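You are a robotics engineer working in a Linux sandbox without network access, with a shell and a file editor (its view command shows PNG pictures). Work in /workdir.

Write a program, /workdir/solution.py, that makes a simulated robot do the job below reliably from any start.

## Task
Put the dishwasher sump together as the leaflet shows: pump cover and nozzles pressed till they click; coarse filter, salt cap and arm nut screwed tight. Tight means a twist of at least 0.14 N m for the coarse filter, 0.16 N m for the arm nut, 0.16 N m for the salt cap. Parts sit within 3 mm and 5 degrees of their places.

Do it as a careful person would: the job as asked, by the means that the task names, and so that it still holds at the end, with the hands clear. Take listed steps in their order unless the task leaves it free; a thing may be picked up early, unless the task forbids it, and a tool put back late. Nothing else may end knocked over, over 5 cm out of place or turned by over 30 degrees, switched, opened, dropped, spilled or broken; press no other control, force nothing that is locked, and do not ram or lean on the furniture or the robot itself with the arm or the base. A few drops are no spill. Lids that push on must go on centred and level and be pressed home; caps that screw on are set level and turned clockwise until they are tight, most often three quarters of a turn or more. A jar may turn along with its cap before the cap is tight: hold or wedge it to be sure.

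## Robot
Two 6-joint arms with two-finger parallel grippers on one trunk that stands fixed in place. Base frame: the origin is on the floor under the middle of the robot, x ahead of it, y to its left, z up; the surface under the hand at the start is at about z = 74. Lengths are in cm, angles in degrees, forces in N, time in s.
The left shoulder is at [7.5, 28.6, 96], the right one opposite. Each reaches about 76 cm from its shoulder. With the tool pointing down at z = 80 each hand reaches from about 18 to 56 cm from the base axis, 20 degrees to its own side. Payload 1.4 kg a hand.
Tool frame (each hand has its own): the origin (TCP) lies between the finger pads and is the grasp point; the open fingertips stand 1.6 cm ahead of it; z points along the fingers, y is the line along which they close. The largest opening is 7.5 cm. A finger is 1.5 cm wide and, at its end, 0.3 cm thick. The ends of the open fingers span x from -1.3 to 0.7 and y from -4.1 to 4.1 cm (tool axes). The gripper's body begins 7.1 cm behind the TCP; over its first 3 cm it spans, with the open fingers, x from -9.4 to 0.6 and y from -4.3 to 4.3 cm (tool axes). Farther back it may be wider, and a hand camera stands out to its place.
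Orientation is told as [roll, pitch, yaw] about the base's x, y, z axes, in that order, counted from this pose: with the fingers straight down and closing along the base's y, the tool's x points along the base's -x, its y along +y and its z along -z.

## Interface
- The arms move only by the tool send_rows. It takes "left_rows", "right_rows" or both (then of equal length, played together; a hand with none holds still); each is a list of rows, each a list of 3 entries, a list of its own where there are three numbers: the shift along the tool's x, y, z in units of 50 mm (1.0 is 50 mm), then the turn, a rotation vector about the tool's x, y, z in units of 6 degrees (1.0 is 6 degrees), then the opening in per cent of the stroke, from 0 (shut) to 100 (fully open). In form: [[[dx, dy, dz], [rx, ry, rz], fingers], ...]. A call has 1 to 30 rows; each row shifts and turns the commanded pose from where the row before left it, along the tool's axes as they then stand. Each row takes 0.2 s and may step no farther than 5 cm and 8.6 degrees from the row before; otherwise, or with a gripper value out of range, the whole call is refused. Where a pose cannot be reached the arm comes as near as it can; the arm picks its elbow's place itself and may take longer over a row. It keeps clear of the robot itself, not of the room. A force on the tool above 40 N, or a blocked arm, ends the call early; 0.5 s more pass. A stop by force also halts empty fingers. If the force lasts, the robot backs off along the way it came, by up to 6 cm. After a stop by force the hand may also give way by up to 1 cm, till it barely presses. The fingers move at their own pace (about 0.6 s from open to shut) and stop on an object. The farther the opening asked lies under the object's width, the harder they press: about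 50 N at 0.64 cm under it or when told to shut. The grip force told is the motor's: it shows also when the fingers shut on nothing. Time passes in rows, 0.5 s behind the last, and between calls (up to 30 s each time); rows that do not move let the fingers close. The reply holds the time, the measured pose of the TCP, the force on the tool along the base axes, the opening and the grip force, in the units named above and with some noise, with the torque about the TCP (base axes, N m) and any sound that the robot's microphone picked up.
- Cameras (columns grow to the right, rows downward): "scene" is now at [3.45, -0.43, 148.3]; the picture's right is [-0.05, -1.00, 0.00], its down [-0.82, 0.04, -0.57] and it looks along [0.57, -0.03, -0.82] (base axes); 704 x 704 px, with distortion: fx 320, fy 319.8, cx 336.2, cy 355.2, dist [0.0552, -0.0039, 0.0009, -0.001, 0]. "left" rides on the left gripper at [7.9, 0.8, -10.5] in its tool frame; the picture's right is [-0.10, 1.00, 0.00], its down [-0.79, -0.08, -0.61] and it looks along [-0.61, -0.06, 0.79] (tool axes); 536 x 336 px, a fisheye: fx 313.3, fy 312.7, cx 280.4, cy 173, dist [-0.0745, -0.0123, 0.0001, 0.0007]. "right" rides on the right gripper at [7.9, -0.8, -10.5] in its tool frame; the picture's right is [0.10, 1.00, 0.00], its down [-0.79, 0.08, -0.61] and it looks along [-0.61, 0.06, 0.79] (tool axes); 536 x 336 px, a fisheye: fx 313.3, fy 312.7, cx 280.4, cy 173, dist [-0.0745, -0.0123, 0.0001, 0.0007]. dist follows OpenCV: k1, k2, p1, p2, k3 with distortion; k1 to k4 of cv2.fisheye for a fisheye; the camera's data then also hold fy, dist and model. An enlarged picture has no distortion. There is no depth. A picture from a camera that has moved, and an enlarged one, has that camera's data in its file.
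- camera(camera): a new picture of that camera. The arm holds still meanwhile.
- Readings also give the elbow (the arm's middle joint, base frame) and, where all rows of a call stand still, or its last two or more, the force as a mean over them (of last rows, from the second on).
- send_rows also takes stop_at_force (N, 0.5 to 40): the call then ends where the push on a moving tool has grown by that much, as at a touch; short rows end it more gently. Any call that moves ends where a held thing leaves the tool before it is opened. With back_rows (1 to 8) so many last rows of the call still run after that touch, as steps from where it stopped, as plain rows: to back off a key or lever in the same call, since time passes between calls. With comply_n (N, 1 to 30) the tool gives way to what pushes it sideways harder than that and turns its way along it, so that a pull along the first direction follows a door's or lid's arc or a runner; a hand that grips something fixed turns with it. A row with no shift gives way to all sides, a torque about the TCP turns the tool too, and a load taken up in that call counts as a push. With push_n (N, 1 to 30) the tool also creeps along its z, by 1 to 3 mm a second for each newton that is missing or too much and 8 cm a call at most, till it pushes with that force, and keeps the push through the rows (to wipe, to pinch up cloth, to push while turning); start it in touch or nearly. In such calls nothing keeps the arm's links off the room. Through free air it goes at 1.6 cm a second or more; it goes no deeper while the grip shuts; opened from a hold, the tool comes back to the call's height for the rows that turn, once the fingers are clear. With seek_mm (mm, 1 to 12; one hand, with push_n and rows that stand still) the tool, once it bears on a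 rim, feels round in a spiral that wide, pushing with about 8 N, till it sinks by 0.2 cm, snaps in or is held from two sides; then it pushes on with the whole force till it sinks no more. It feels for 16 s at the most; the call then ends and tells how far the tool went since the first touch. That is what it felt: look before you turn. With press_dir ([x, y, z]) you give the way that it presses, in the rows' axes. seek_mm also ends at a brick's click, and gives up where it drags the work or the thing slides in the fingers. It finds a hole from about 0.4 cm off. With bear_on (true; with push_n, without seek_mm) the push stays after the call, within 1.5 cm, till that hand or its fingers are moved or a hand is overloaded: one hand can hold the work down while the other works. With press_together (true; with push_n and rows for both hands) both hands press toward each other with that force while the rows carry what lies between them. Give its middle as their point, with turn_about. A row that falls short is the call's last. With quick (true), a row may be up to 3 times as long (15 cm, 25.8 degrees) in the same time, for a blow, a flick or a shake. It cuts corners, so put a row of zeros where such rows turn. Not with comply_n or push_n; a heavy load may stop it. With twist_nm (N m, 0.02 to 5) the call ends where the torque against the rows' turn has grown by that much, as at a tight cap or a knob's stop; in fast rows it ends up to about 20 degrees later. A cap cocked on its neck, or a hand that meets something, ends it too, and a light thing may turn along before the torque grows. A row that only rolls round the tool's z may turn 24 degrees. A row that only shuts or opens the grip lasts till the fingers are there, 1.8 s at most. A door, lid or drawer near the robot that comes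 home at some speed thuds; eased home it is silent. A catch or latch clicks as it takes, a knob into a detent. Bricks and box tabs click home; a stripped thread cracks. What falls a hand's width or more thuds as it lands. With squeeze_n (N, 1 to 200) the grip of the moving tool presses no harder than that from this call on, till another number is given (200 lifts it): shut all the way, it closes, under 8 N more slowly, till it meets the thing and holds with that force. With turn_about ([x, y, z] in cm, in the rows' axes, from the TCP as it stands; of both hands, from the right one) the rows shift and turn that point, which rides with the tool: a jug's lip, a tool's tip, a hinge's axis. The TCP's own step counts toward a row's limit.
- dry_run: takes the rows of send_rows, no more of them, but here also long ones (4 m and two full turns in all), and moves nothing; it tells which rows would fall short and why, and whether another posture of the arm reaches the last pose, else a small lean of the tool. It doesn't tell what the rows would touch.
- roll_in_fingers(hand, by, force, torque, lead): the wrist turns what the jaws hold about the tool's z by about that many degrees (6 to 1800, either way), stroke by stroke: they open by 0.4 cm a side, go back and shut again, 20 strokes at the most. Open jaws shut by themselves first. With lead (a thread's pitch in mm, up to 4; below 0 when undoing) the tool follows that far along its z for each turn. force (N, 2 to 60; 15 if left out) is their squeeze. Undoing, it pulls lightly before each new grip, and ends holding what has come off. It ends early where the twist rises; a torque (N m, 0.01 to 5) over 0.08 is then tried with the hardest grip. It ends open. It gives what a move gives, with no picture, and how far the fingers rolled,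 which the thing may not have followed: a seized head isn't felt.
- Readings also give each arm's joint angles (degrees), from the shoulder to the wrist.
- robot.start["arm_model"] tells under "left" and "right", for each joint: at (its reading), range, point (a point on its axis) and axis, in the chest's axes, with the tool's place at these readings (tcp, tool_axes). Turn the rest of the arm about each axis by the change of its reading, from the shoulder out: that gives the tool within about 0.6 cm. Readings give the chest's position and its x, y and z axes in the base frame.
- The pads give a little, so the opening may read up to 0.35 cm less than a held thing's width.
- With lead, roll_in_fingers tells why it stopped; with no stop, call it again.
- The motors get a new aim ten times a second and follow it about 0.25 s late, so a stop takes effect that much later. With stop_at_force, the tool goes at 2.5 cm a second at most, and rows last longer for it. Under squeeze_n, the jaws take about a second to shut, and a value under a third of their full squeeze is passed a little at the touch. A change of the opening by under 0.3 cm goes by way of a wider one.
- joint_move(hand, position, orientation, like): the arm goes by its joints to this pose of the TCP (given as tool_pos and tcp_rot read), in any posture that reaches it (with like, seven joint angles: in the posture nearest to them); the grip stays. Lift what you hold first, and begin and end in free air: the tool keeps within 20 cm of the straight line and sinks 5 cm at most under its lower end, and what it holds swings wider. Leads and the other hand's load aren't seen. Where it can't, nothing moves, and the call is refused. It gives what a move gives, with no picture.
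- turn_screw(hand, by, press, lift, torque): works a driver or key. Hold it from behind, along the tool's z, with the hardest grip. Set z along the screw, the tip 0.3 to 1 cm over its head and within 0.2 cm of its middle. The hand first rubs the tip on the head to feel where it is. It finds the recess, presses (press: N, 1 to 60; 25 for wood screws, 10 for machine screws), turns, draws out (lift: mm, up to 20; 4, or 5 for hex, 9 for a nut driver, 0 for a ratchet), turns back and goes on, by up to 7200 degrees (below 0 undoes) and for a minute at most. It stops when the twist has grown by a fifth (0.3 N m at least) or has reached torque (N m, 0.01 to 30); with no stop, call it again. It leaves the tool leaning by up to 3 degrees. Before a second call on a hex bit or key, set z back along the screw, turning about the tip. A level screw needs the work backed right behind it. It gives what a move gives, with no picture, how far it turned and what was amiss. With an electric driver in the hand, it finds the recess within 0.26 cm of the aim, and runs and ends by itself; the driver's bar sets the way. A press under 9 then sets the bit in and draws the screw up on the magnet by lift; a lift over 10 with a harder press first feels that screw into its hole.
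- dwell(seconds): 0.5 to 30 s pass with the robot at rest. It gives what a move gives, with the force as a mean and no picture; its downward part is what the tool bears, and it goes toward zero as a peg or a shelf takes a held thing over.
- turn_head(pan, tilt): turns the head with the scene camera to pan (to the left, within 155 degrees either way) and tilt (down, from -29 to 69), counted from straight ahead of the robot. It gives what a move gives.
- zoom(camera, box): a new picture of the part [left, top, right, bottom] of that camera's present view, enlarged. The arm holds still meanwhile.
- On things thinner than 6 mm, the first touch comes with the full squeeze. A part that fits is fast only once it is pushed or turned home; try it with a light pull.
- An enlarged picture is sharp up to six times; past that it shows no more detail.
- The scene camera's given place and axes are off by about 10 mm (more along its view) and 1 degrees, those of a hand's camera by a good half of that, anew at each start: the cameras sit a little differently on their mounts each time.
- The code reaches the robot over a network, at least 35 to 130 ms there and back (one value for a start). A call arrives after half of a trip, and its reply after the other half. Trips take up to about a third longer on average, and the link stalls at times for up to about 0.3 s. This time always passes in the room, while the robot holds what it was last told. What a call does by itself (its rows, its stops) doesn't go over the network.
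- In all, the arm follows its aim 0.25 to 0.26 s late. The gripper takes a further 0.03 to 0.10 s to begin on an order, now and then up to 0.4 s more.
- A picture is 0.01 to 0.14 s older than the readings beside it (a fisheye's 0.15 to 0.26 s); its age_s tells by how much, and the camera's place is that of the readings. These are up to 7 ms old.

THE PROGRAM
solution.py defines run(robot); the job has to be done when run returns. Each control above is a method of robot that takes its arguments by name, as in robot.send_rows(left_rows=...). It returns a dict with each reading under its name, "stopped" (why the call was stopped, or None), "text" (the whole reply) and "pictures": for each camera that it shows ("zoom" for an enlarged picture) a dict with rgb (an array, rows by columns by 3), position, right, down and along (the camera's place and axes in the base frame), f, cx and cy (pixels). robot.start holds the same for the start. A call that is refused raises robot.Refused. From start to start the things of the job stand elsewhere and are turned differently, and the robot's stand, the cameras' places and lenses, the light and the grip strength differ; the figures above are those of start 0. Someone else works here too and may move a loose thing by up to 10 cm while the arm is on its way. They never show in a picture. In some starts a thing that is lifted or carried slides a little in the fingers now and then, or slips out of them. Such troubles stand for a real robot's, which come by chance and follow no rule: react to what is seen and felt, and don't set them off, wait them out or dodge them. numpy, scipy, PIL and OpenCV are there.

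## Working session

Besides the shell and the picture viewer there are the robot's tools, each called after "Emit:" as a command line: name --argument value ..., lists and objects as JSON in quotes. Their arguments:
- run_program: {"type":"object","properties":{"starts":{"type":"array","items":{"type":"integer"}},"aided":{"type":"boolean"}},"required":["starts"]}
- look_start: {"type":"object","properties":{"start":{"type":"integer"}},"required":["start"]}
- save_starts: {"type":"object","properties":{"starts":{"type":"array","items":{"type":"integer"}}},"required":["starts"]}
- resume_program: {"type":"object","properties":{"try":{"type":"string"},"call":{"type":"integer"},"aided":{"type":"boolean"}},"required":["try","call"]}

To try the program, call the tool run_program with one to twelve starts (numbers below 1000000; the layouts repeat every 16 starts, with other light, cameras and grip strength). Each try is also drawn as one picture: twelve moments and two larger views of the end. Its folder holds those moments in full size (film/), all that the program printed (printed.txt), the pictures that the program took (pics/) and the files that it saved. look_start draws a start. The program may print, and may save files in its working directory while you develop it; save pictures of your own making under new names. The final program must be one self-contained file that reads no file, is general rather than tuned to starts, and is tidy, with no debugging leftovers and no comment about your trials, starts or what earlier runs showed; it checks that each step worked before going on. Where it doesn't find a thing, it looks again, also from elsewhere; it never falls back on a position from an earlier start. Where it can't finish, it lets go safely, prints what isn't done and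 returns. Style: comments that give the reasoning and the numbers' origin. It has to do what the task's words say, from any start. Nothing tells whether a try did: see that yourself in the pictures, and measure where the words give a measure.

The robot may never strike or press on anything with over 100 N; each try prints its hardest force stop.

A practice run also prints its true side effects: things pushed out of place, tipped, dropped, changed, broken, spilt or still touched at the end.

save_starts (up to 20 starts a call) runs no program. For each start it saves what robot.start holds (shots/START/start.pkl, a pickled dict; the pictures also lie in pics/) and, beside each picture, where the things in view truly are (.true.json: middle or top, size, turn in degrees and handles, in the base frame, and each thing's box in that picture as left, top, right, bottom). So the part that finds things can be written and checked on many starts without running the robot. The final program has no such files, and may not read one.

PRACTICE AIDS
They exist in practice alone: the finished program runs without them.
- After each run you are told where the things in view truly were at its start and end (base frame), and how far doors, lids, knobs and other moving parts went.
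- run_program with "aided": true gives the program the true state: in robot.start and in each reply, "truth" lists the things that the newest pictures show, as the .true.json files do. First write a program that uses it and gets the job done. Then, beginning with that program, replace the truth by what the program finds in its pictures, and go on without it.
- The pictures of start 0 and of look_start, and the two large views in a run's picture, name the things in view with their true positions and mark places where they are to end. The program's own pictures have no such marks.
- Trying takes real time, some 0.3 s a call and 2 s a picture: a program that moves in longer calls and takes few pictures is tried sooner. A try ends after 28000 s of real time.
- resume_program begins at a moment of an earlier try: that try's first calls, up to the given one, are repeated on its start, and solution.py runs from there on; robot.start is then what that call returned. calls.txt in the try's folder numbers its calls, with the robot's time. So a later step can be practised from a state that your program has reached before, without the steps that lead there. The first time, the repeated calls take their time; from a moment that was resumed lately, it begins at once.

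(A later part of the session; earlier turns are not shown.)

```bash
cd /workdir && cat src/95_job.py; cat dev/lib.py dev/full.py dev/ed.py dev/n.py
```

```text
# ----------------------------------------------------------------------------------------------
# Fitting the parts.
# ----------------------------------------------------------------------------------------------
# The task asks for 0.14 and 0.16 N m. The joints' friction blurs the reading by up to 0.1 N m,
# and the threads bear more than the fingers can pass on, so about twice that is safe both ways.
TIGHT = 0.3
ATTEMPTS = 6
# Where to aim, time after time, when a part comes down on a rim. The chamfers catch about 0.2 cm.
ASIDE = [(0, 0, 0), (0, 0, 0), (-0.2, 0, 0), (0.2, 0, 0), (0, 0.2, 0), (0, -0.2, 0)]


class Job(Hands):
    def seat_of(self, step, like=None):
        """Where the step's part belongs; of the turns that look the same, the one nearest to like."""
        mate, period = self.things[step.mate].pose, self.things[step.part].period
        seat = upright(*apply(mate, step.place), yaw_of(mate))
        if like is None:
            return seat
        astray = wrapped(yaw_of(like) - yaw_of(seat), period) if period and not step.thread else 0
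        return upright(*seat[:3, 3], yaw_of(like) - astray)

    def align(self, arm, step):
        """Looks afresh at the load and at what it goes on to. Gives the seat."""
        view = self.sight_load(arm)
        if not self.sight_sump(arm, view) and step.mate == "sump":
            raise Mishap("the sump is not seen past the fingers")
        mate = self.things[step.mate]
        if mate is not self.sump:
            views = [arm.look(around(mate, 1)), view]
            fit = fitted(views, [(mate.shape, np.eye(4))], mate.pose, doubt(0.1, 0.1, 0.7, 4), self.models(mate))
            note("  mate", fit.quality, fit.count, offset(fit.pose, mate.pose) * U)
            dump(views, mate, fit, self.models(mate))
            if fit.quality < 0.55:
                raise Mishap(f"the {mate.name} has swung away")
            mate.pose = fit.pose
        return self.seat_of(step, arm.held)

    def bear(self, arm, seat, push, circle=0.0):
        """Presses the load down, sliding it once round a small circle. Gives the height it got to."""
        here = shifted(seat, UP * (arm.held[2, 3] - seat[2, 3]))
        way = [shifted(here, turned(angle) @ (circle, 0, 0)) for angle in np.arange(9 if circle else 0) * 60 * DEG]
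        arm.move(*[pose @ inv(arm.hold) for pose in (here, *way, here)], push=push, stride=0.3, rest=1)
        note("   bear", push, offset(arm.held, seat) * U, arm.force)
        return arm.held[2, 3] - seat[2, 3]

    def passes(self, arm, seat, gate):
        """Whether the load drops past a rim, by itself or after a light rub."""
        return arm.held[2, 3] - seat[2, 3] < gate - 0.3 or self.bear(arm, seat, 2.5, 0.2) < gate - 0.3

    def clicks(self, arm, seat):
        """Presses ever harder until the click is heard; these catches give at 4 to 12 N."""
        for push in (3, 6, 9, 12, 15, 18):
            if "snap" in arm.heard or "click" in arm.heard or norm((arm.held - seat)[:2, 3]) > 0.6:
                break
            arm.make_up(seat[:3, 3], 0.6, 0, 0.5)
            self.bear(arm, seat, push, 0.15 if push == 3 else 0)
        return "snap" in arm.heard or "click" in arm.heard

    def swing(self, arm, axis, angle, pace=5 * DEG, **options):
        """Turns the load about an upright axis by pace a row. Gives whether a twist ended that."""
        held = arm.held
        angles = np.linspace(0, angle, int(abs(angle) / pace) + 2)[1:]
        return arm.move(*[upright(*axis[:2], held[2, 3], yaw_of(held) + part) @ inv(arm.hold) for part in angles],
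                        **options)

    def catches(self, arm, seat, step):
        """Starts a thread with a first stroke under light pressure, and tries it with a light pull."""
        if self.bear(arm, seat, 3, 0.15) > step.gates[-1] - 0.1:
            return False
        for _ in range(3):
            arm.make_up(seat[:3, 3], 0.5, 0, 0.5)
            if self.swing(arm, seat[:3, 3], -FIRST_STROKE / 3, 2 * DEG, push=4, twist_nm=TIGHT):
                self.swing(arm, seat[:3, 3], wrapped(yaw_of(seat) - yaw_of(arm.held)) + 5 * DEG)    # cocked
                return False
            note("   start", offset(arm.held, seat) * U, arm.twist)
        low = arm.held[2, 3] - seat[2, 3]
        arm.lag[2] = 0
        return self.bear(arm, self.seat_of(step, arm.held), -4) < low + 0.45

    def lower(self, arm, seat, step):
        """Takes the load down past each rim in turn, and at the last one gets it to click or catch."""
        self.travel(arm, shifted(seat, UP * (step.gates[0] + 2.6)) @ inv(arm.hold))
        seat, arm.heard = self.align(arm, step), ""
        for gate in step.gates:
            for aside in ASIDE:
                # In stages and always downward, so that the joints' friction keeps to one side.
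                for above, turn in ((1.5, 0.8), (0.85, 0.5)):
                    if arm.held[2, 3] - seat[2, 3] > gate + above + 0.2:
                        self.sink(arm, seat, gate + above, turn)
                seat = frame(seat, self.align(arm, step)[:3, 3])
                target = shifted(seat, aside)
                for above in (0.5, 0.25):
                    self.sink(arm, target, gate + above)
                if norm((arm.held - target)[:2, 3]) > 0.1:
                    self.sink(arm, target, gate + 0.1)
                self.sink(arm, target, max(gate - 0.5, 0))
                if gate == step.gates[-1] and (step.clicks or step.thread):
                    arm.load.fast = self.clicks(arm, target) if step.clicks else self.catches(arm, target, step)
                    if arm.load.fast:
                        break
                elif self.passes(arm, target, gate):
                    break
                note("  BLOCKED", gate, aside)
                arm.lag = np.zeros(6)
                arm.move(shifted(arm.pose, UP * 1.2), shifted(seat, UP * (gate + 1.8)) @ inv(arm.hold), stride=1.0)
            else:
                raise Mishap(f"the {step.part} does not go on")

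    def regrip(self, arm, thing, pitch, start):
        """Lets go of a part on its thread, swings back to the yaw start and takes it again."""
        arm.release()
        grip, yaw = thing.grips[0], start - yaw_of(thing.pose)
        if thing.period:    # a rib is taken by its ends and by its sides in turn
            quarters = np.floor((yaw + 3 * DEG) / (np.pi / 2))
            grip, yaw = thing.grips[1 if quarters % 2 else 2], quarters * np.pi / 2
            arm.opening = thing.grips[1].width + 3 * PLAY
            arm.play([arm.aim])
        back = wrapped(arm.yaw - yaw_of(thing.pose) - yaw)
        way = [thing.pose @ grasp(grip, pitch, yaw + part) for part in np.linspace(back, 0, int(abs(back) / 0.12) + 2)]
        arm.move(*[shifted(pose, UP * 0.2) for pose in way])
        if self.strokes % 6 == 1:    # a look now and then keeps the count of the height true
            self.sight_placed(arm, thing, doubt(0.05, 0.15, 0.3, 3))
            thing.pose = upright(*thing.pose[:3, 3], yaw_of(thing.pose))
        goal = thing.pose @ grasp(grip, pitch, yaw)
        for _ in range(3):
            arm.make_up(thing.centre, turn=0.7)
            arm.move(goal, stride=0.3)
            if np.abs(offset(arm.pose, goal)[:3]).max() < 0.18:
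                break
        arm.shut()
        note("  regrip", self.strokes, _, offset(arm.pose, goal) * U, arm.width, thing.pose[2, 3])
        if abs(arm.width - grip.width) > 0.4:
            raise Mishap(f"the fingers missed the {thing.name}")
        thing.pose = upright(*thing.pose[:3, 3], arm.yaw - yaw)
        arm.load, arm.hold = thing, inv(arm.pose) @ thing.pose

    def screw(self, arm, step):
        """Stroke by stroke, until a fresh grip can turn the part no further with the twist TIGHT."""
        thing, seat = arm.load, self.seat_of(step)
        thing.pose = upright(*seat[:2, 3], np.clip(arm.held[2, 3], seat[2, 3], seat[2, 3] + step.thread), yaw_of(arm.held))
        pitch, start = stroke_for(arm, thing, thing.grips[1 if thing.period else 0], self.models(thing))
        note("SCREW", pitch / DEG, start / DEG)
        tight = False
        for self.strokes in range(1, round(2 * step.thread / step.lead * 2 * np.pi / STROKE) + 4):
            self.regrip(arm, thing, pitch, start)
            angle = -25 * DEG if tight else wrapped(start - STROKE - arm.yaw)
            stopped = self.swing(arm, seat[:3, 3], angle, (1.5 if tight else 5) * DEG, twist_nm=TIGHT, squeeze_n=45)
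            gone = wrapped(yaw_of(thing.pose) - yaw_of(arm.held))
            note("  stroke", gone / DEG, arm.twist, arm.force, arm.width, truth(self.robot.camera(camera=arm.side), thing) if self.strokes % 4 == 0 or stopped else "")
            height = max(thing.pose[2, 3] - step.lead * gone / (2 * np.pi), seat[2, 3])
            thing.pose = upright(*seat[:2, 3], height, yaw_of(arm.held))
            if tight and stopped:
                return
            tight = stopped
        raise Mishap(f"the {thing.name} does not get tight")

    def misfit(self, step):
        """By how much the part is off its seat, as a share of the 3 mm and 5 degrees allowed."""
        pose = self.things[step.part].pose
        seat, middle = self.seat_of(step, pose), self.things[step.part].shape.middle
        shift = apply(pose, middle) - apply(seat, middle)
        turn = norm(offset(pose, seat)[3:]) if step.part != "valve ball" else 0
        note("SEATED", step.part, shift, offset(pose, seat)[3:] / DEG, truth(self.robot.last, self.things[step.part]))
        return max(norm(shift[:2]) / 0.3, abs(shift[2]) / 0.3, turn / (5 * DEG))

    def check(self, arm, step):
        """Looks, if need be from two places, whether the part sits as it should."""
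        thing, seen = self.things[step.part], False
        for again in (False, True):
            if again:
                self.travel(arm, nudged(arm.pose, np.r_[turned(arm.yaw) @ (-1, 0, 2), 0, 0, 0]))
            if self.sight_placed(arm, thing, doubt(0.2, 0.3, 1.5, 3)):
                seen = True
                if self.misfit(step) < 1:
                    return
        raise Mishap(f"the {thing.name} does not sit right" if seen else f"the {thing.name} is not seen on its seat")

    def straighten(self):
        """Turns the nozzle arm, which runs freely on its spindle, along the sump as the leaflet shows."""
        bar, arm = self.things["nozzle arm"], self.arms["right"]
        step = next(step for step in STEPS if step.part == bar.name)
        grips = [Grip(2.45, 0.4, RIB_SIDES, side * (INNER_HOLE + OUTER_HOLE) / 2) for side in (-1, 1)]
        for _ in range(5):
            self.take_turn(arm)
            yaw = arm.bearing(bar.centre)
            self.travel(arm, frame(leaning(yaw, 22 * DEG), bar.centre + turned(yaw) @ (-4, 0, 9)))
            if not any(self.sight_placed(arm, bar, doubt(0.1, 0.1, 0.7, spread)) for spread in (4, 15)):
                bar.pose = bar.pose @ upright(0, 0, 0, 36 * DEG)    # look for it farther round
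                continue
            seat = self.seat_of(step, bar.pose)
            angle = wrapped(yaw_of(seat) - yaw_of(bar.pose))
            note("STRAIGHT", angle / DEG)
            if abs(angle) < 2.5 * DEG:
                return
            plan = planned(self.arms.values(), bar, bar.pose, self.models(bar), grips=grips)
            if not plan.arm:
                break
            self.take_hold(plan, bar)
            for _ in range(2):
                plan.arm.make_up(plan.arm.pose[:3, 3], height=0)
                self.swing(plan.arm, seat[:3, 3], np.clip(wrapped(yaw_of(seat) - yaw_of(plan.arm.held)), -0.2, 0.2), DEG)
            self.let_go(plan.arm)
        raise Mishap("the nozzle arm does not lie along the sump")

    def bring(self, step):
        """Gets the part into a hand that can seat it. Gives that arm and the seat, turned to suit it."""
        thing = self.things[step.part]
        self.look_round(thing)
        for _ in range(5):
            plan, taken, place = self.next_move(thing, shifted(self.seat_of(step), UP * step.thread), step.thread > 0)
            self.pick(plan, taken)
            if place is None:
                return plan.arm, self.seat_of(step, plan.seat)
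            self.put_down(plan.arm, place)
        raise Mishap(f"the {thing.name} cannot be taken so that it can be seated")

    def fit(self, step):
        thing = self.things[step.part]
        if thing.fast:
            plan = planned(self.arms.values(), thing, thing.pose, self.models(thing))
            if not plan.arm:
                raise Mishap(f"no hand can get at the {thing.name}")
            arm = plan.arm
            self.take_hold(plan, thing)
        else:
            arm, seat = self.bring(step)
            self.lower(arm, seat, step)
        if step.thread:
            self.screw(arm, step)
        elif not step.clicks:
            self.land(arm, self.seat_of(step, arm.held))
        self.let_go(arm)
        thing.pose = self.seat_of(step, thing.pose)
        self.check(arm, step)
        self.loose.remove(thing)

    def look_round(self, wanted):
        for arm in self.arms.values():
            self.park(arm)
        self.survey()
        if wanted.pose is None:
            raise Mishap(f"the {wanted.name} is not to be seen")

    def clear_hands(self):
        """Leaves both hands empty and parked; what one still carries is put down on the mat."""
        for arm in self.arms.values():
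            if arm.load and not arm.load.fast and arm.width > 0.2:
                self.lift(arm, 3)
                with contextlib.suppress(Mishap):
                    self.sight_load(arm)
                place = self.free_place(arm, arm.load, inv(arm.hold), arm.width)[1]
                if place is not None:
                    self.put_down(arm, place)
            if arm.opening == 0:
                if arm.load and not arm.load.fast:
                    arm.load.pose = None
                arm.release()
            self.park(arm)

    def begin(self):
        for arm in self.arms.values():
            self.park(arm)
            arm.find_mount()
        self.find_sump()

    def persist(self, task):
        """Whether the task worked, at once or with cleared hands and a fresh look."""
        for attempt in range(ATTEMPTS):
            try:
                if attempt:
                    self.clear_hands()
                task()
                return True
            except (Mishap, self.robot.Refused) as trouble:
                print(f"Setback: {trouble}.")
                note("MISHAP", trouble, self.robot.n)
        return False

    def run(self):
        tasks = [("finding the sump", self.begin)]
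        for step in STEPS:
            if step.mate != "sump":
                tasks.append(("", self.straighten))
            tasks.append((step.part, functools.partial(self.fit, step)))
        tasks.append(("laying the nozzle arm along the sump", self.straighten))
        tasks = tasks[-getattr(self, "left", 99):]    #dev
        while tasks and self.persist(tasks[0][1]):
            del tasks[0]
            self.left = len(tasks); checkpoint(self, tasks[0][0] if tasks else "end")    #dev
        self.persist(self.clear_hands)
        print("Not done: " + ", ".join(name for name, _ in tasks if name) if tasks else "The sump is put together.")


def run(robot):
    Job(robot).run()
import sys,contextlib,itertools,collections,functools,dataclasses; sys.path.insert(0,'/workdir/dev'); sys.path.insert(0,'/workdir')
from base import *
from mont import mont
from scipy.spatial.transform import Rotation
from scipy.linalg import block_diag
_F=[None]
def note(*a): print(*[round(float(x),3) if isinstance(x,(float,np.floating)) else x for x in a],flush=True,file=_F[0])
U=np.array([1,1,1,57.3,57.3,57.3])
for _f in sorted(glob.glob('/workdir/src/*.py')): exec(compile(open(_f).read(),_f,'exec'))
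def told(p): return frame(Rotation.from_matrix(np.array([p['right'],p['down'],p['along']]).T).as_matrix(),p['position'])
def rgbpic(p): p=dict(p); p['rgb']=cv2.imread(p['file'])[...,::-1].copy(); return p
def draw(v,pts,col=(0,0,255),im=None,s=1):
    if im is None: im=cv2.resize(v.rgb[...,::-1].copy(),None,fx=s,fy=s,interpolation=cv2.INTER_CUBIC)
    for u in v.pixels(pts): cv2.circle(im,tuple(np.clip(((u+.5)*s-.5)*16,-1e6,1e6).astype(int).tolist()),10,col,-1,cv2.LINE_AA,4)
    return im
_n=[0]; _R=[None]
def dump(views,thing,fit,others):
    if _R[0] is None: return
    for v in views:
        _n[0]+=1
        im=draw(v,v.edges([(thing.shape,fit.pose)],others)[0]); cv2.drawContours(im,cv2.findContours(v.blind,cv2.RETR_LIST,cv2.CHAIN_APPROX_SIMPLE)[0],-1,(255,128,0),1)
        cv2.imwrite(f'fit_{_R[0].n:04d}_{_n[0]:03d}_{thing.name.replace(" ","")}.jpg',im)
        with open('fits.pkl','ab') as f: pickle.dump(dict(n=_R[0].n,k=_n[0],name=thing.name,png=cv2.imencode('.png',v.rgb)[1],f=v.f,c=v.centre,pose=v.pose,blind=cv2.imencode('.png',v.blind)[1],fit=tuple(fit),others={t.name:t.pose for t in _R[0].job.things.values() if t.pose is not None and t is not thing}),f)
def fits(run):
    if not os.path.exists(run+'/fits.pkl'): return
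    with open(run+'/fits.pkl','rb') as f:
        while True:
            try: yield pickle.load(f)
            except EOFError: return
def viewof(d):
    v=View(dict(rgb=cv2.imdecode(d['png'],1),f=d['f'],cx=d['c'][0]+.5,cy=d['c'][1]+.5),d['pose']); v.blind=cv2.imdecode(d['blind'],0); return v
def checkpoint(J,tag):
    d=dict(eye=J.eye,lens=J.lens,things={n:t.pose for n,t in J.things.items()},loose=[t.name for t in J.loose],fast=[t.name for t in J.things.values() if t.fast],left=J.left,arms={h:{k:(v.name if k=='load' and v else v) for k,v in a.__dict__.items() if k not in('robot','reply')} for h,a in J.arms.items()})
    pickle.dump(d,open(f'ck_{J.robot.n}.pkl','wb')); note('CK',J.robot.n,tag,'t=%.0f cpu=%.0f sim=%.0f'%(time.time()-J.t0,time.process_time(),J.robot.last.get('time_s',0)))
def make(cls,robot,resume=None):
    R=Logged(robot); _R[0]=R; _F[0]=open('notes.txt','w')
    if resume:
        st=pickle.load(open('/workdir/shots/0/start.pkl','rb')); R.start={**st,**{k:v for k,v in robot.start.items() if k!='pictures'}}
    J=cls(R); R.job=J; J.t0=time.time()
    if resume:
        d=pickle.load(open(glob.glob(f'/workdir/runs/{resume[0]}*/ck_{resume[1]}.pkl')[0],'rb')); R.n=resume[1]; J.eye,J.lens=d['eye'],d['lens']
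        for n,p in d['things'].items(): J.things[n].pose=p
        J.loose=[J.things[n] for n in d['loose']]; J.left=d['left']
        for n in d['fast']: J.things[n].fast=True
        for h,a in J.arms.items():
            a.__dict__.update(d['arms'][h]); a.load=a.load and J.things[a.load]
    return J
def extra(r): return [l for l in r['text'].split('\n') if not l.startswith(('left_','right_','time_s','chest','head','left joints','right joints','stops so far'))]

def truth(r,thing):
    T=[t for t in r.get("truth",[]) if thing.name.startswith(t["name"])]
    if thing.pose is not None: T=sorted(T,key=lambda t:norm(t['centre']-thing.centre))[:1]
    return [(t["centre"], t["foot_top_z"], t["tilt"], t["yaw"]) for t in T]
import sys; sys.path.insert(0,'/workdir/dev')
from lib import *
def run(robot):
    make(Job,robot).run()
def edit(f,*pairs):
    f='/workdir/src/'+f if '/' not in f else f
    s=open(f).read()
    for a,b in zip(pairs[::2],pairs[1::2]):
        assert s.count(a)==1,(f,a,s.count(a))
        s=s.replace(a,b)
    open(f,'w').write(s)
def between(f,a,b,new):
    """replaces from a up to (not including) b"""
    f='/workdir/src/'+f if '/' not in f else f
    s=open(f).read(); assert s.count(a)==1,(a,s.count(a)); i=s.index(a); j=s.index(b,i+1) if b else len(s)
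    open(f,'w').write(s[:i]+new+s[j:])
"""n.py run from to [exclude-regex]: compact view of notes"""
import sys,re,glob
L=open(glob.glob('/workdir/runs/'+sys.argv[1]+'/notes.txt')[0]).read().split('\n')
on=False
for l in L:
    if not on and re.search(sys.argv[2],l): on=True
    elif on and re.search(sys.argv[3],l): print(l); break
    if on and not (len(sys.argv)>4 and re.search(sys.argv[4],l)):
        if l.strip().startswith('sink'): l=l[:l.index(']')+1]
        print(re.sub(r'\b0\.(?=\d)','.',re.sub(r' +',' ',l)).replace('[ ','[').replace(' ]',']').replace('-0. ','0 ').replace(' 0. ',' 0 ').strip()[:230])
```

View /workdir/tmp/a.png

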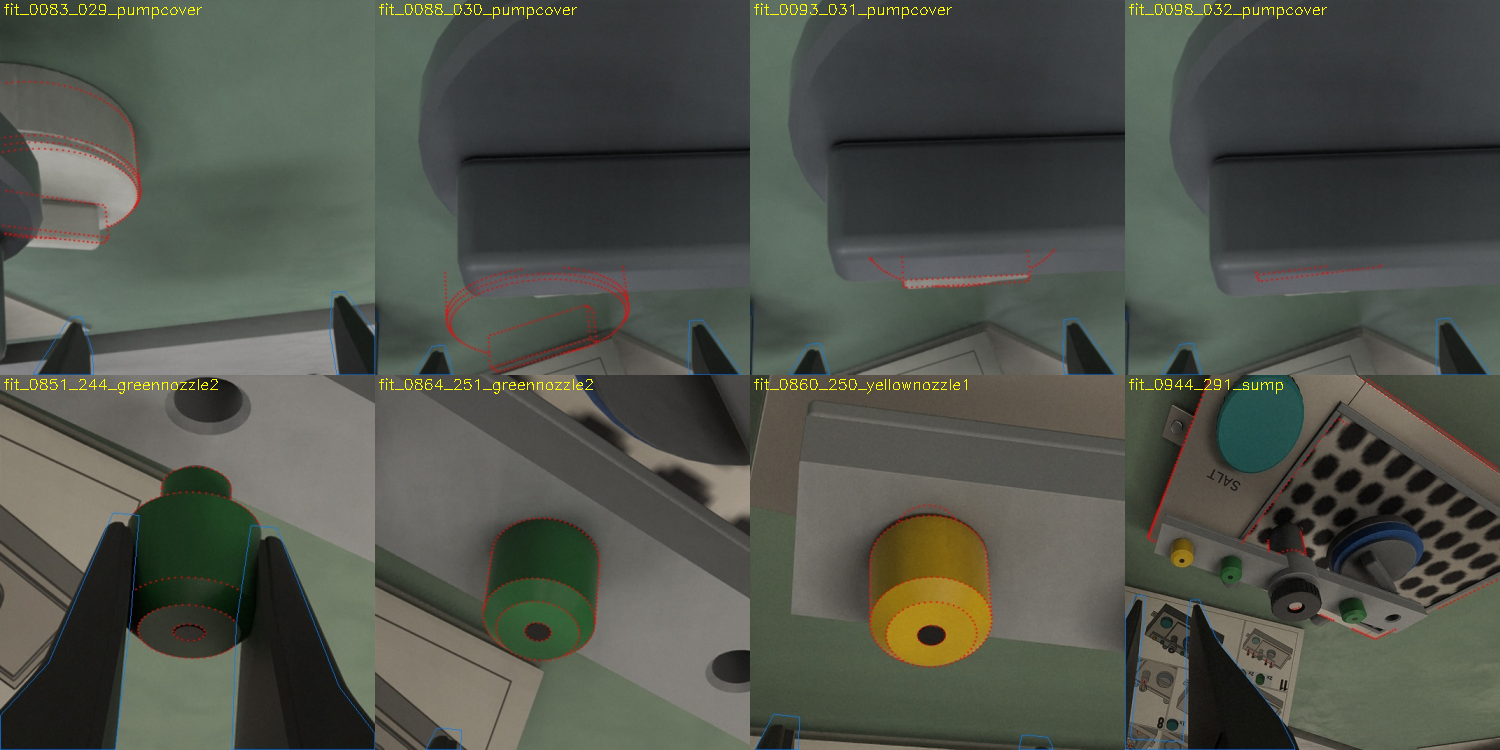

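```bash
cd /workdir && cat dev/base.py; cat tmp/fake.py; ls runs; cat runs/017_start15*/printed.txt | head -20; ls -t runs/017_start15* | head -5; du -sh runs; df -h . | tail -1
```

```text
import cv2, numpy as np, time, os, sys, pickle, json, glob
from scipy.spatial.transform import Rotation as Rot
np.set_printoptions(precision=2,suppress=True,linewidth=170)
R0=np.diag([-1.,1,-1])
def rot(rpy): return Rot.from_euler('xyz',rpy,degrees=True).as_matrix()@R0
def expm(v): return cv2.Rodrigues(np.asarray(v,float))[0]
def logm(R): return Rot.from_matrix(R).as_rotvec()
def frame(R=None,p=(0,0,0)):
    T=np.eye(4)
    if R is not None: T[:3,:3]=R[:3,:3]
    T[:3,3]=p; return T
inv=np.linalg.inv
class Logged:
    """logs every call and reply (without rgb)"""
    def __init__(s,robot):
        s.r=robot; s.start=robot.start; s.Refused=robot.Refused; s.f=open('log.pkl','wb'); s.n=0; s.put('start',{},robot.start)
    def put(s,name,k,r):
        r=dict(r); r['pictures']={c:{a:b for a,b in p.items() if a!='rgb'} for c,p in r.get('pictures',{}).items()}
        pickle.dump((s.n,name,k,r),s.f); s.f.flush()
    def __getattr__(s,name):
        def f(**k):
            r=getattr(s.r,name)(**k); s.last=r; s.n+=1; s.put(name,k,r); return r
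        return f
def load(run):
    L=[]
    with open(run+'/log.pkl','rb') as f:
        while True:
            try: L.append(pickle.load(f))
            except EOFError: break
    files=sorted(glob.glob(run+'/pics/*.png'),key=lambda x:int(os.path.basename(x).split('_')[0]))
    n=sum(len(e[3]['pictures']) for e in L[1:])
    files=files[len(files)-n:]; i=0
    for e in L[1:]:
        for p in e[3]['pictures'].values():
            p['file']=files[i]; i+=1
    return L
class Kin:
    def __init__(s,start,h):
        m=start['arm_model'][h]; j=[0,1,3,4,5,6]; c=np.array(start['chest position'])
        s.at=np.radians(m['at'])[j]; s.rng=np.radians(m['range'])[j]; s.pt=np.array(m['point'])[j]+c
        s.ax=np.array(m['axis'])[j]; s.ax/=np.linalg.norm(s.ax,axis=1)[:,None]
        u,_,v=np.linalg.svd(np.array(m['tool_axes']).T); s.T0=frame(u@v,np.array(m['tcp'])+c)
    def fk(s,q,jac=False):
        T=np.eye(4); A=[];P=[]
        for a,p,d in zip(s.ax,s.pt,q-s.at):
            A.append(T[:3,:3]@a); P.append(T[:3,:3]@p+T[:3,3]); R=expm(a*d); T=T@frame(R,p-R@p)
        T=T@s.T0
        if not jac: return T
        A=np.array(A); return T,np.vstack([np.cross(A,T[:3,3]-np.array(P)).T,A.T])
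    def ik(s,G,q):
        q=np.array(q)
        for i in range(40):
            T,J=s.fk(q,True); e=np.r_[G[:3,3]-T[:3,3],20*logm(G[:3,:3]@T[:3,:3].T)]; J[3:]*=20
            if np.abs(e).max()<1e-4: break
            d=np.linalg.solve(J.T@J+0.05*np.eye(6),J.T@e); q=np.clip(q+d*min(1,0.4/np.abs(d).max()),*s.rng.T)
        return q,np.linalg.norm(e)
class Simple:
    def __init__(s,robot):
        s.r=Logged(robot); s.last=robot.start; s.kin={h:Kin(robot.start,h) for h in('left','right')}; s.cmd={h:s.pose(h) for h in s.kin}; s.g={h:100 for h in s.kin}
    def pose(s,h): return frame(rot(s.last[h+'_tcp_rot']),s.last[h+'_tool_pos'])
    def q(s,h): return np.radians(s.last[h+'_joint angles'])[[0,1,3,4,5,6]]
    def path(s,h,Ts,**k):
        for i in range(0,len(Ts),30):
            rows=[]
            for T in Ts[i:i+30]:
                D=inv(s.cmd[h])@T; s.cmd[h]=T; rows.append([list(D[:3,3]/5),list(np.degrees(logm(D[:3,:3]))/6),s.g[h]])
            s.last=s.r.send_rows(**{h+'_rows':rows},**k)
            if s.last['stopped']: print('STOPPED',s.last['stopped']); s.cmd[h]=s.pose(h); break
        return s.last
    def go(s,h,G,step=2.5,**k):
        A=s.cmd[h]; rv=logm(A[:3,:3].T@G[:3,:3]); d=G[:3,3]-A[:3,3]
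        n=int(max(np.linalg.norm(d)/step,np.degrees(np.linalg.norm(rv))/7))+1
        return s.path(h,[frame(A[:3,:3]@expm(rv*t),A[:3,3]+d*t) for t in np.arange(1,n+1)/n],**k)
def tool(h,p,tilt,roll):
    b=np.array([6,30 if h=='left' else -30]); az=np.arctan2(p[1]-b[1],p[0]-b[0])
    return frame(expm([0,0,az])@expm([0,-np.radians(tilt),0])@expm([0,0,np.radians(roll)])@R0,p)
import sys; sys.path.insert(0,'/workdir/dev'); sys.path.insert(0,'/workdir/tmp')
from p import *
lib._F[0]=open('/workdir/tmp/fake.txt','w')
class Fake:
    class Refused(Exception): pass
    def __init__(s,J):
        s.J=J; s.start=J.robot.start; s.r=dict(s.start); s.P={h:a.read for h,a in J.arms.items()}; s.n=0; s.turn=collections.Counter(); s.t=0; s.pics=0; s.last=s.r
    def send_rows(s,twist_nm=None,squeeze_n=None,**k):
        (h,rows),=k.items(); h=h[:-5]; a=s.J.arms[h]; r=s.r; r.update(stopped=None,text='',heard=''); s.n+=1; s.t+=.2*len(rows)+.6; assert 0<len(rows)<31; json.dumps(rows)
        st=a.load and next(x for x in STEPS if x.part==a.load.name)
        for d,w,g in rows:
            assert norm(d)<=1 and norm(w)*6<=8.6 and 0<=g<=100,(d,w,g)
            s.P[h]=s.P[h]@frame(rotation(np.array(w)*6*DEG),np.array(d)*5)
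            if twist_nm:
                s.turn[st.part]+=norm(w)*6
                if s.turn[st.part]>360*st.thread/st.lead: r['stopped']='the torque grew'; break
        P=nudged(s.P[h],-a.thrust); P=shifted(P,UP*a.thrust[2])
        if st:
            seat=s.J.seat_of(st); L=P@a.hold; z=L[2,3]-seat[2,3]-max(0,st.thread-s.turn[st.part]/360*st.lead)
            if norm((L-seat)[:2,3])<1 and (z<0 or s.turn[st.part]): P=shifted(P,-UP*z); r['heard']='snap' if z<-1 and st.clicks else ''
            elif L[2,3]<TABLE: P=shifted(P,UP*(TABLE-L[2,3]))
        r[h+'_tool_pos']=P[:3,3]; r[h+'_tcp_rot']=Rotation.from_matrix(P[:3,:3]@DOWN).as_euler('xyz',degrees=True)
        if g>0: r[h+'_gripper_width']=g*.075
        elif squeeze_n==22:
            f=sys._getframe(3).f_locals; r[h+'_gripper_width']=(f.get('plan') or f.get('grip')).width-.1
        return dict(r)
    def joint_move(s,hand,position,orientation,like): s.P[hand]=frame(rot(orientation),position); return dict(s.r,stopped=None)
    def camera(s,camera): return s.r
class V: 
    def __init__(s): s.pose=np.eye(4)
def look(s,p): s.robot.pics+=1; return V()
Arm.look=look; lib.fitted=lambda views,parts,guess,prior,others=(),tries=3: Fit(guess,.9,doubt(.02,.02,.1,.1),100); lib.checkpoint=lambda J,t: note('CK',t,J.robot.t,J.robot.n,J.robot.pics)
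Job.begin=lambda s:None; Job.survey=lambda s,*a:None
for i in map(int,sys.argv[1:]):
    J=layout(i); R=J.robot=Fake(J)
    for a in J.arms.values(): a.robot=R
    J.run(); print(i,R.t,R.n,R.pics)
002_start3
003_start15
004_start3
005_start3
006_start3
007_start3
008_start3
008_start8
009_start0
009_start1
009_start10
009_start11
009_start2
009_start3
009_start4
009_start5
009_start6
009_start7
009_start8
009_start9
010_start3
011_start6
011_start7
012_start3
013_start3
013_start6
014_start6
015_start1
015_start11
015_start14
015_start4
016_start11
017_start12
017_start15
017_start2
017_start5
Setback: the pump cover is not where it was.
Setback: the pump cover is not where it was.
Setback: the pump cover is not where it was.
Setback: the pump cover is not where it was.
Setback: the pump cover is not where it was.
Setback: the pump cover is not where it was.
Not done: pump cover, flat sieve, fine filter, coarse filter, salt cap, thrust ring, nozzle arm, arm nut, green nozzle 1, green nozzle 2, yellow nozzle 1, yellow nozzle 2, laying the nozzle arm along the sump
film
log.pkl
printed.txt
fits.pkl
notes.txt
1.8G	runs
/dev/vda        252G  3.3G   78G   5% /
```

```bash
cd /workdir && python dev/n.py '017_start2' 'PICK coarse' 'CK .* salt' 'sink|sight|load|survey' | head -70
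```

```text
PICK coarse filter left 3.068 30.0 [54.13 27.28 74.]
MISHAP the coarse filter is not where it was 225
options [(np.float64(3.1), 'coarse filter')]
PICK coarse filter left 3.068 30.0 [55.35 34.24 74.]
at grasp 0 [-.01 -.05 .04 0 -.03 -.3] 40.1
shut 4.68 4.8
bear 3 [-.01 .03 .53 .11 .04 -.14] [-4.6 4.1 4.3]
start [-.02 0 .53 .14 .15 -19.19] .13
start [.1 .01 .53 -.02 -.04 -38.72] .17
start [.11 -.15 .54 .22 -.21 -58.] .27
bear -4 [.2 -.31 .75 -.33 -.61 -.38] [4.62 -3.53 -3.62]
SCREW 30.0 10.0
placed coarse filter .806 338 [-.06 .02 -.09 -.08 .02 .63]
regrip 1 0 [-.06 0 .09 .37 -.12 .19] .71 76.511
stroke 92.13 .08 [3.3 -3.2 -.2] .71
regrip 2 2 [-.04 .11 -.16 .32 -.03 .23] 3.94 76.472
stroke 90.935 .08 [7.2 -4.4 1.1] 3.9
regrip 3 1 [-.08 .07 -.18 .32 .16 .13] .71 76.434
stroke 89.681 .1 [2. -2.5 .1] .71
regrip 4 1 [-.1 .07 -.13 .33 .27 .08] 3.94 76.397
stroke 90.295 .06 [-3.5 1.4 -.2] 3.89 [([48.5, -4.5, 79.8], [76.2, 83.5], 0, 180.0)]
regrip 5 1 [-.23 0 -.3 .25 .27 .15] .71 76.359
stroke 89.581 .08 [-7.1 3.7 -.4] .71
regrip 6 0 [-.09 .01 -.05 .34 .17 .33] 3.91 76.322
!! ['stopped in row 11 (left hand): the torque grew by the amount asked; the commanded pose is now the measured one']
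stroke 46.932 -.02 [.6 .2 -.7] 3.88 [([48.5, -4.5, 79.7], [76.0, 83.3], 0, 45.0)]
placed coarse filter .835 275 [0 .02 -.36 -.19 .05 .7]
regrip 7 2 [.05 -.01 .1 -.09 .21 .17] 3.91 75.945
!! ['stopped in row 3 (left hand): the torque grew by the amount asked; the commanded pose is now the measured one']
stroke -.045 .0 [-1.2 0 .5] 3.88 [([48.5, -4.5, 79.7], [76.0, 83.3], 0, 45.0)]
placed coarse filter .823 283 [0 0 .09 -.1 .14 .32]
SEATED coarse filter [.01 .01 .09] [-.1 .14 -0.] [([48.5, -4.5, 79.7], [76.0, 83.3], 0, 45.0)]
CK 328 salt cap t=861 cpu=113 sim=0
```

```bash
cd /workdir && python dev/n.py '017_start12' 'PICK green nozzle 1' 'MISHAP' 'survey' | head -130
```

```text
PICK green nozzle 1 right 4.459 21.0 [41.74 -42.4 74.6]
sight green nozzle 1 .925 183 [0. 0 .06 -.23 .35 -.01]
sight green nozzle 1 .909 179 [-.03 -.01 -.05 -.07 .4 0.]
at grasp 0 [.07 0 .04 -.18 -.07 .13] 28.989
shut 1.4 1.5
load green nozzle 1 .932 125 [-.08 .03 .02 1.3 -.41 -1.17] 1.35
load green nozzle 1 .903 125 [-.01 -.01 .02 -.41 .08 .42] 1.35
sight sump .729 308 [-.16 .08 -.03 .35 .02 .24]
mate .869 552 [-.04 .03 .15 -.76 -.27 -.19]
sink 2.20 [.21 -.09 2.54 .04 -.13 .07]
sink 1.55 [.08 -.02 1.74 .02 .07 .18]
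load green nozzle 1 .934 125 [0 0 0 -.14 -.02 .14] 1.35
sight sump .81 245 [.07 .05 -.07 .03 0 .08]
mate .835 562 [.06 -.01 -.11 .64 .29 .4]
sink 1.20 [-.07 -.01 1.25 .24 .12 .03]
sink .95 [-.01 .02 .83 .13 .19 0.]
sink .20 [.09 .06 .47 .25 -.19 .01]
bear 3 [.07 .05 .33 -.27 -.03 .13] [.1 -.8 4.1]
bear 6 [.03 .01 .22 -.15 -.1 .06] [-1.48 -.54 6.45]
bear 9 [.04 0 .12 -.17 0 .06] [-.71 .06 9.99]
bear 12 [.07 -.01 .03 -.23 .19 .06] [-1.46 -.5 13.33]
bear 15 [.14 .04 -.08 -.17 0 .07] [.46 -.58 18.3]
bear 18 [.26 .05 -.17 0 -.26 0.] [-1.24 -.67 21.21]
BLOCKED .7 (0, 0, 0)
sink 1.55 [.02 -.05 1.91 -.07 .13 -.08]
load green nozzle 1 .923 125 [0 0 0 -.36 -.03 .37] 1.35
sight sump .751 263 [.05 -.06 0 .1 .01 -.14]
mate .85 558 [-.02 .03 .06 -.19 -.05 -6.39]
sink 1.20 [.13 -.12 1.06 .12 .18 -.06]
sink .95 [-.06 .12 .9 .22 .21 .08]
sink .80 [-.05 .09 .9 .22 .21 .08]
sink .20 [.1 -.03 .52 .07 -.25 -.04]
bear 3 [-.14 .01 .25 -.09 .33 -.04] [-.4 1.1 1.9]
bear 6 [-.16 -.01 .03 -.08 .33 -.04] [-1.18 -.35 4.53]
!! ['heard: snap']
bear 9 [-.18 -.02 -.47 -.22 .81 .06] [.64 .44 7.73]
sight sump .72 366 [0 .01 .04 .01 -.14 .21]
placed green nozzle 1 .88 181 [-.34 -.01 -.02 -3.03 .81 -0.]
SEATED green nozzle 1 [-.32 .05 -.03] [-3.03 .81 -0.] [([49.9, -15.4, 85.5], [84.4, 86.5], 3, -77.0)]
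sight sump .826 354 [-.03 -.02 -.02 -.17 .1 -.03]
placed green nozzle 1 .89 185 [.03 -.03 -.07 .07 -.11 .02]
SEATED green nozzle 1 [-.3 .01 -.09] [-2.96 .7 0.] [([49.9, -15.4, 85.5], [84.4, 86.5], 3, -77.0)]
CK 812 t=2068 cpu=202 sim=0
sight sump .727 439 [-.08 .06 -.02 -.07 .04 .16]
placed nozzle arm .872 489 [.01 .03 -.04 -.09 .17 -5.]
STRAIGHT 11.488
sight nozzle arm .854 361 [.04 -.23 .09 -.05 .54 .39]
sight nozzle arm .847 359 [-.04 0 -.04 .1 .65 0.]
at grasp 2 [-.05 -.04 -.19 -.06 .3 .04] 44.886
shut 2.47 2.45
sight sump .784 431 [.01 -.06 0 -.12 .01 -.07]
placed nozzle arm .866 499 [.04 .05 -.02 .18 -.82 -.98]
STRAIGHT .909
CK 832 green nozzle 2 t=2112 cpu=208 sim=0
options [(np.float64(4.6), 'green nozzle 2')]
PICK green nozzle 2 right 4.598 24.0 [47.66 -28.59 74.6]
sight green nozzle 2 .908 179 [-.04 .17 .04 .13 .3 -.01]
sight green nozzle 2 .854 176 [-.04 0 .03 .16 .43 -.07]
at grasp 0 [.01 -.01 -.03 .05 -.06 -.1] 31.476
shut 1.38 1.5
load green nozzle 2 .915 126 [-.05 0 .1 .12 .06 -.15] 1.35
load green nozzle 2 .893 126 [.02 0 -.03 -.03 -.04 .04] 1.35
sight sump .756 275 [-.02 .12 .03 -.03 -.21 .01]
mate .879 514 [0 .02 .01 .47 0 .51]
sink 2.20 [-.19 -.13 1.96 -.01 .39 .09]
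sink 1.55 [-.01 -.02 1.75 .17 .03 .09]
load green nozzle 2 .893 126 [0 0 0. -.02 0 .02] 1.35
sight sump .77 240 [.03 .03 .01 -.17 -.64 .02]
mate .795 528 [-.07 .03 -.01 .43 1.37 .47]
sink 1.20 [-.03 -.02 1.19 .05 .42 .18]
sink .95 [.03 .02 1.18 .09 .33 .18]
sink .20 [.2 .06 .45 .09 -.17 -.2]
bear 3 [.12 .05 .15 -.07 -.28 -.28] [.1 -.5 3.3]
bear 6 [.07 .01 -.11 -.24 -.17 -.02] [-.09 -.08 6.09]
!! ['heard: snap']
bear 9 [.01 -.03 -.57 -.34 -.03 -.12] [-2.35 -1.41 8.24]
sight sump .714 271 [-.18 -.04 .1 -.27 .02 -.75]
placed green nozzle 2 .873 182 [.49 -.03 -.04 2.53 -.64 -0.]
SEATED green nozzle 2 [.48 -.08 -.04] [2.53 -.64 0.] [([51.0, -6.1, 85.4], [84.4, 86.5], 3, -98.0)]
sight sump .731 283 [.09 .05 -.01 .22 .14 .5]
placed green nozzle 2 .88 185 [-.19 -.04 -.01 -.16 -.21 -.04]
SEATED green nozzle 2 [.28 -.12 -.05] [2.36 -.85 0.] [([51.0, -6.1, 85.4], [84.4, 86.5], 3, -98.0)]
MISHAP the green nozzle 2 does not sit right 867
```

```bash
cd /workdir && for r in 017_start2 017_start5; do echo == $r; python dev/n.py $r 'PICK green nozzle 1' 'XXXX' 'survey|sight|load|sink [12]|sink 0.9|at grasp|shut|options|placed|CK' | cut -c1-120 | awk '/MISHAP/{m++} m<3' | head -90; done
```

```text
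== 017_start2
mate .803 540 [.02 .03 -.05 -.09 .6 .03]
mate .859 533 [.12 .06 .12 -.28 -.23 .07]
sink .20 [.06 .01 .58 -.31 -.21 .25]
bear 3 [-.01 -.09 .35 -.29 0 -.12] [-.2 .9 1.8]
bear 6 [-.08 0 .06 -.28 .2 -.09] [-1.75 -.9 4.73]
!! ['heard: snap']
bear 9 [-.12 -.03 -.39 -.22 .3 -.15] [.8 .1 8.89]
SEATED green nozzle 1 [-.18 .01 .17] [-3.1 -.47 -0.] [([50.8, -15.5, 85.5], [84.4, 86.5], 3, -59.0)]
STRAIGHT -.163
mate .839 502 [-.04 .06 .03 -.46 .47 -.11]
mate .811 522 [.01 -.01 0 .39 -.12 .15]
sink .80 [-.11 -.05 .73 -.07 .25 .18]
sink .20 [.05 .04 .46 .02 .08 .08]
bear 3 [.02 .05 .19 -.3 .6 -.02] [-.5 .5 2.9]
bear 6 [.07 -.04 -.11 -.03 -.05 -.05] [2.61 1.6 6.95]
!! ['heard: snap']
bear 9 [.03 -.01 -.49 -.1 .04 -.04] [.5 .5 9.59]
SEATED green nozzle 2 [.26 -.09 .07] [2.65 -.4 0.] [([51.1, -6.1, 85.4], [84.4, 86.5], 3, -30.0)]
STRAIGHT 3.524
STRAIGHT -.388
mate .84 495 [-.03 .04 .01 -.11 -.23 -.07]
mate .749 524 [-.01 -.01 -.07 .28 1.56 .08]
sink .20 [.11 .07 .4 -.11 -.17 .23]
bear 3 [.1 .08 .24 -.06 .04 -.14] [1.9 .8 2.9]
bear 6 [.07 0 .09 .05 -.04 -.2] [-.43 -.36 6.33]
bear 9 [.06 .03 -.05 -.04 -.05 -.03] [1.17 .13 9.72]
bear 12 [.06 .01 -.2 .03 .07 -0.] [-.56 .21 13.61]
bear 15 [.2 .06 -.32 -.04 -.05 .07] [-1.67 -.73 17.1]
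bear 18 [.38 -.03 -.46 .02 -.34 -.13] [-1.43 -.38 20.32]
mate .81 528 [.01 -.03 .05 -.22 -1.55 .33]
sink .20 [.04 -.11 .35 -.12 -.22 -.13]
bear 3 [-.05 -.1 .01 -.18 .07 -.13] [2.1 -.4 3.2]
bear 6 [-.04 -.02 -.28 -.22 .27 -.13] [-3.11 -1.31 5.74]
!! ['heard: snap']
bear 9 [-.02 -.06 -.73 -.22 .28 -.03] [2.39 -.03 9.09]
SEATED yellow nozzle 1 [-.13 -.05 .14] [-3.31 -.47 -0.] [([50.9, -19.2, 85.4], [84.4, 86.5], 3, -49.0)]
STRAIGHT -.323
mate .877 397 [-.09 -.11 .11 .51 .26 .32]
mate .82 420 [.02 .11 -.07 -.94 .18 -.85]
sink .20 [-.04 .16 .3 .24 -.14 .26]
bear 3 [-.07 .05 -.07 -.24 .26 .08] [.1 -.4 3.]
bear 6 [-.03 -.02 -.38 -.15 .08 -.03] [1.04 .54 6.55]
!! ['heard: snap']
bear 9 [-.05 -.02 -.82 -.27 .24 .07] [1.67 .61 10.24]
SEATED yellow nozzle 2 [-.02 -.07 .1] [3.28 -.74 -0.] [([50.8, -2.4, 85.4], [84.4, 86.5], 3, -28.0)]
STRAIGHT -.075

== 017_start5
mate .878 541 [-.01 .01 -.01 -.02 -.24 .03]
mate .743 559 [.03 .04 .03 .05 .33 .32]
sink .20 [.2 .03 .42 .18 -.07 .19]
bear 3 [.15 .08 .39 .12 -.51 .12] [-1.2 .6 3.8]
bear 6 [.13 .06 .3 .07 -.32 .11] [-2.43 -1.06 6.49]
bear 9 [.14 .04 .22 -.05 -.25 -.02] [1.66 .38 10.86]
!! ['heard: snap']
bear 12 [.06 -.19 -.42 -.45 .46 -.11] [-.37 -.62 13.3]
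SEATED green nozzle 1 [.19 -.03 .22] [-2.66 -.54 0.] [([51.0, -15.5, 85.4], [84.4, 86.5], 3, -29.0)]
STRAIGHT -1.799
mate .786 502 [.01 .04 .04 .08 -.18 0.]
mate .696 517 [0 -.05 -.03 .29 -.07 .19]
sink .20 [.15 0 .33 .28 -.25 .01]
bear 3 [.03 .09 .13 .07 -.25 .13] [1.3 .4 2.4]
bear 6 [.01 0 -.12 -.19 .06 -.02] [-.84 -.22 6.26]
!! ['heard: snap']
bear 9 [-.07 .03 -.51 -.46 .37 -.06] [-2.33 -1.48 8.98]
SEATED green nozzle 2 [.04 .04 .15] [2.08 -.3 0.] [([50.7, -6.1, 85.5], [84.4, 86.5], 2, -7.0)]
STRAIGHT -1.385
mate .847 511 [.07 .1 .03 -.12 -1.12 .33]
mate .823 537 [-.05 -.03 .01 .03 1.14 -.1]
sink .20 [.16 -.18 .36 0 -.53 -.15]
bear 3 [.07 .03 .17 -.32 -.27 -.04] [-.7 -.8 4.1]
bear 6 [.05 -.03 .05 -.35 -.07 -.14] [1.59 .27 6.93]
bear 9 [.06 0 -.06 -.36 .03 -.14] [1.14 .38 10.41]
bear 12 [.11 .01 -.13 -.13 -.24 -.18] [1.84 .19 14.03]
bear 15 [.16 .04 -.24 -.07 -.02 -.05] [-2.22 -.98 16.79]
bear 18 [.36 .09 -.34 -.02 -.41 -.05] [-.13 -.56 20.63]
mate .856 509 [0. .08 .03 -.24 -.31 8.66]
sink .20 [.18 -.12 .45 -.09 -.26 -.19]
bear 3 [-.07 -.12 .02 -.25 .13 -.02] [-1.2 .5 2.8]
bear 6 [-.07 -.12 -.27 -.36 .22 -.16] [-2.06 -.55 4.98]
!! ['heard: snap']
bear 9 [-.12 -.09 -.69 -.4 .42 .14] [-2.68 -1.21 7.8]
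SEATED yellow nozzle 1 [-.27 -.1 .35] [-3.28 -.88 -0.] [([52.0, -19.1, 85.4], [84.4, 86.5], 3, -28.0)]
SEATED yellow nozzle 1 [-.36 -.13 .14] [-3.28 -.44 0.] [([52.0, -19.1, 85.4], [84.4, 86.5], 3, -28.0)]
MISHAP the yellow nozzle 1 does not sit right 863
SEATED yellow nozzle 1 [-.44 -.15 .06] [-4.59 -.92 -0.] [([51.9, -19.1, 85.4], [84.4, 86.5], 5, -28.0)]
SEATED yellow nozzle 1 [-.43 -.13 .05] [-4.55 -.86 0.] [([51.9, -19.1, 85.4], [84.4, 86.5], 5, -28.0)]
MISHAP the yellow nozzle 1 does not sit right 879
SEATED yellow nozzle 1 [-.53 -.1 .22] [-5.85 -1.05 0.] [([51.8, -19.1, 85.5], [84.4, 86.6], 6, -29.0)]
SEATED yellow nozzle 1 [-.55 -.12 .27] [-6.06 -1.11 -0.] [([51.8, -19.1, 85.5], [84.4, 86.6], 6, -29.0)]
```

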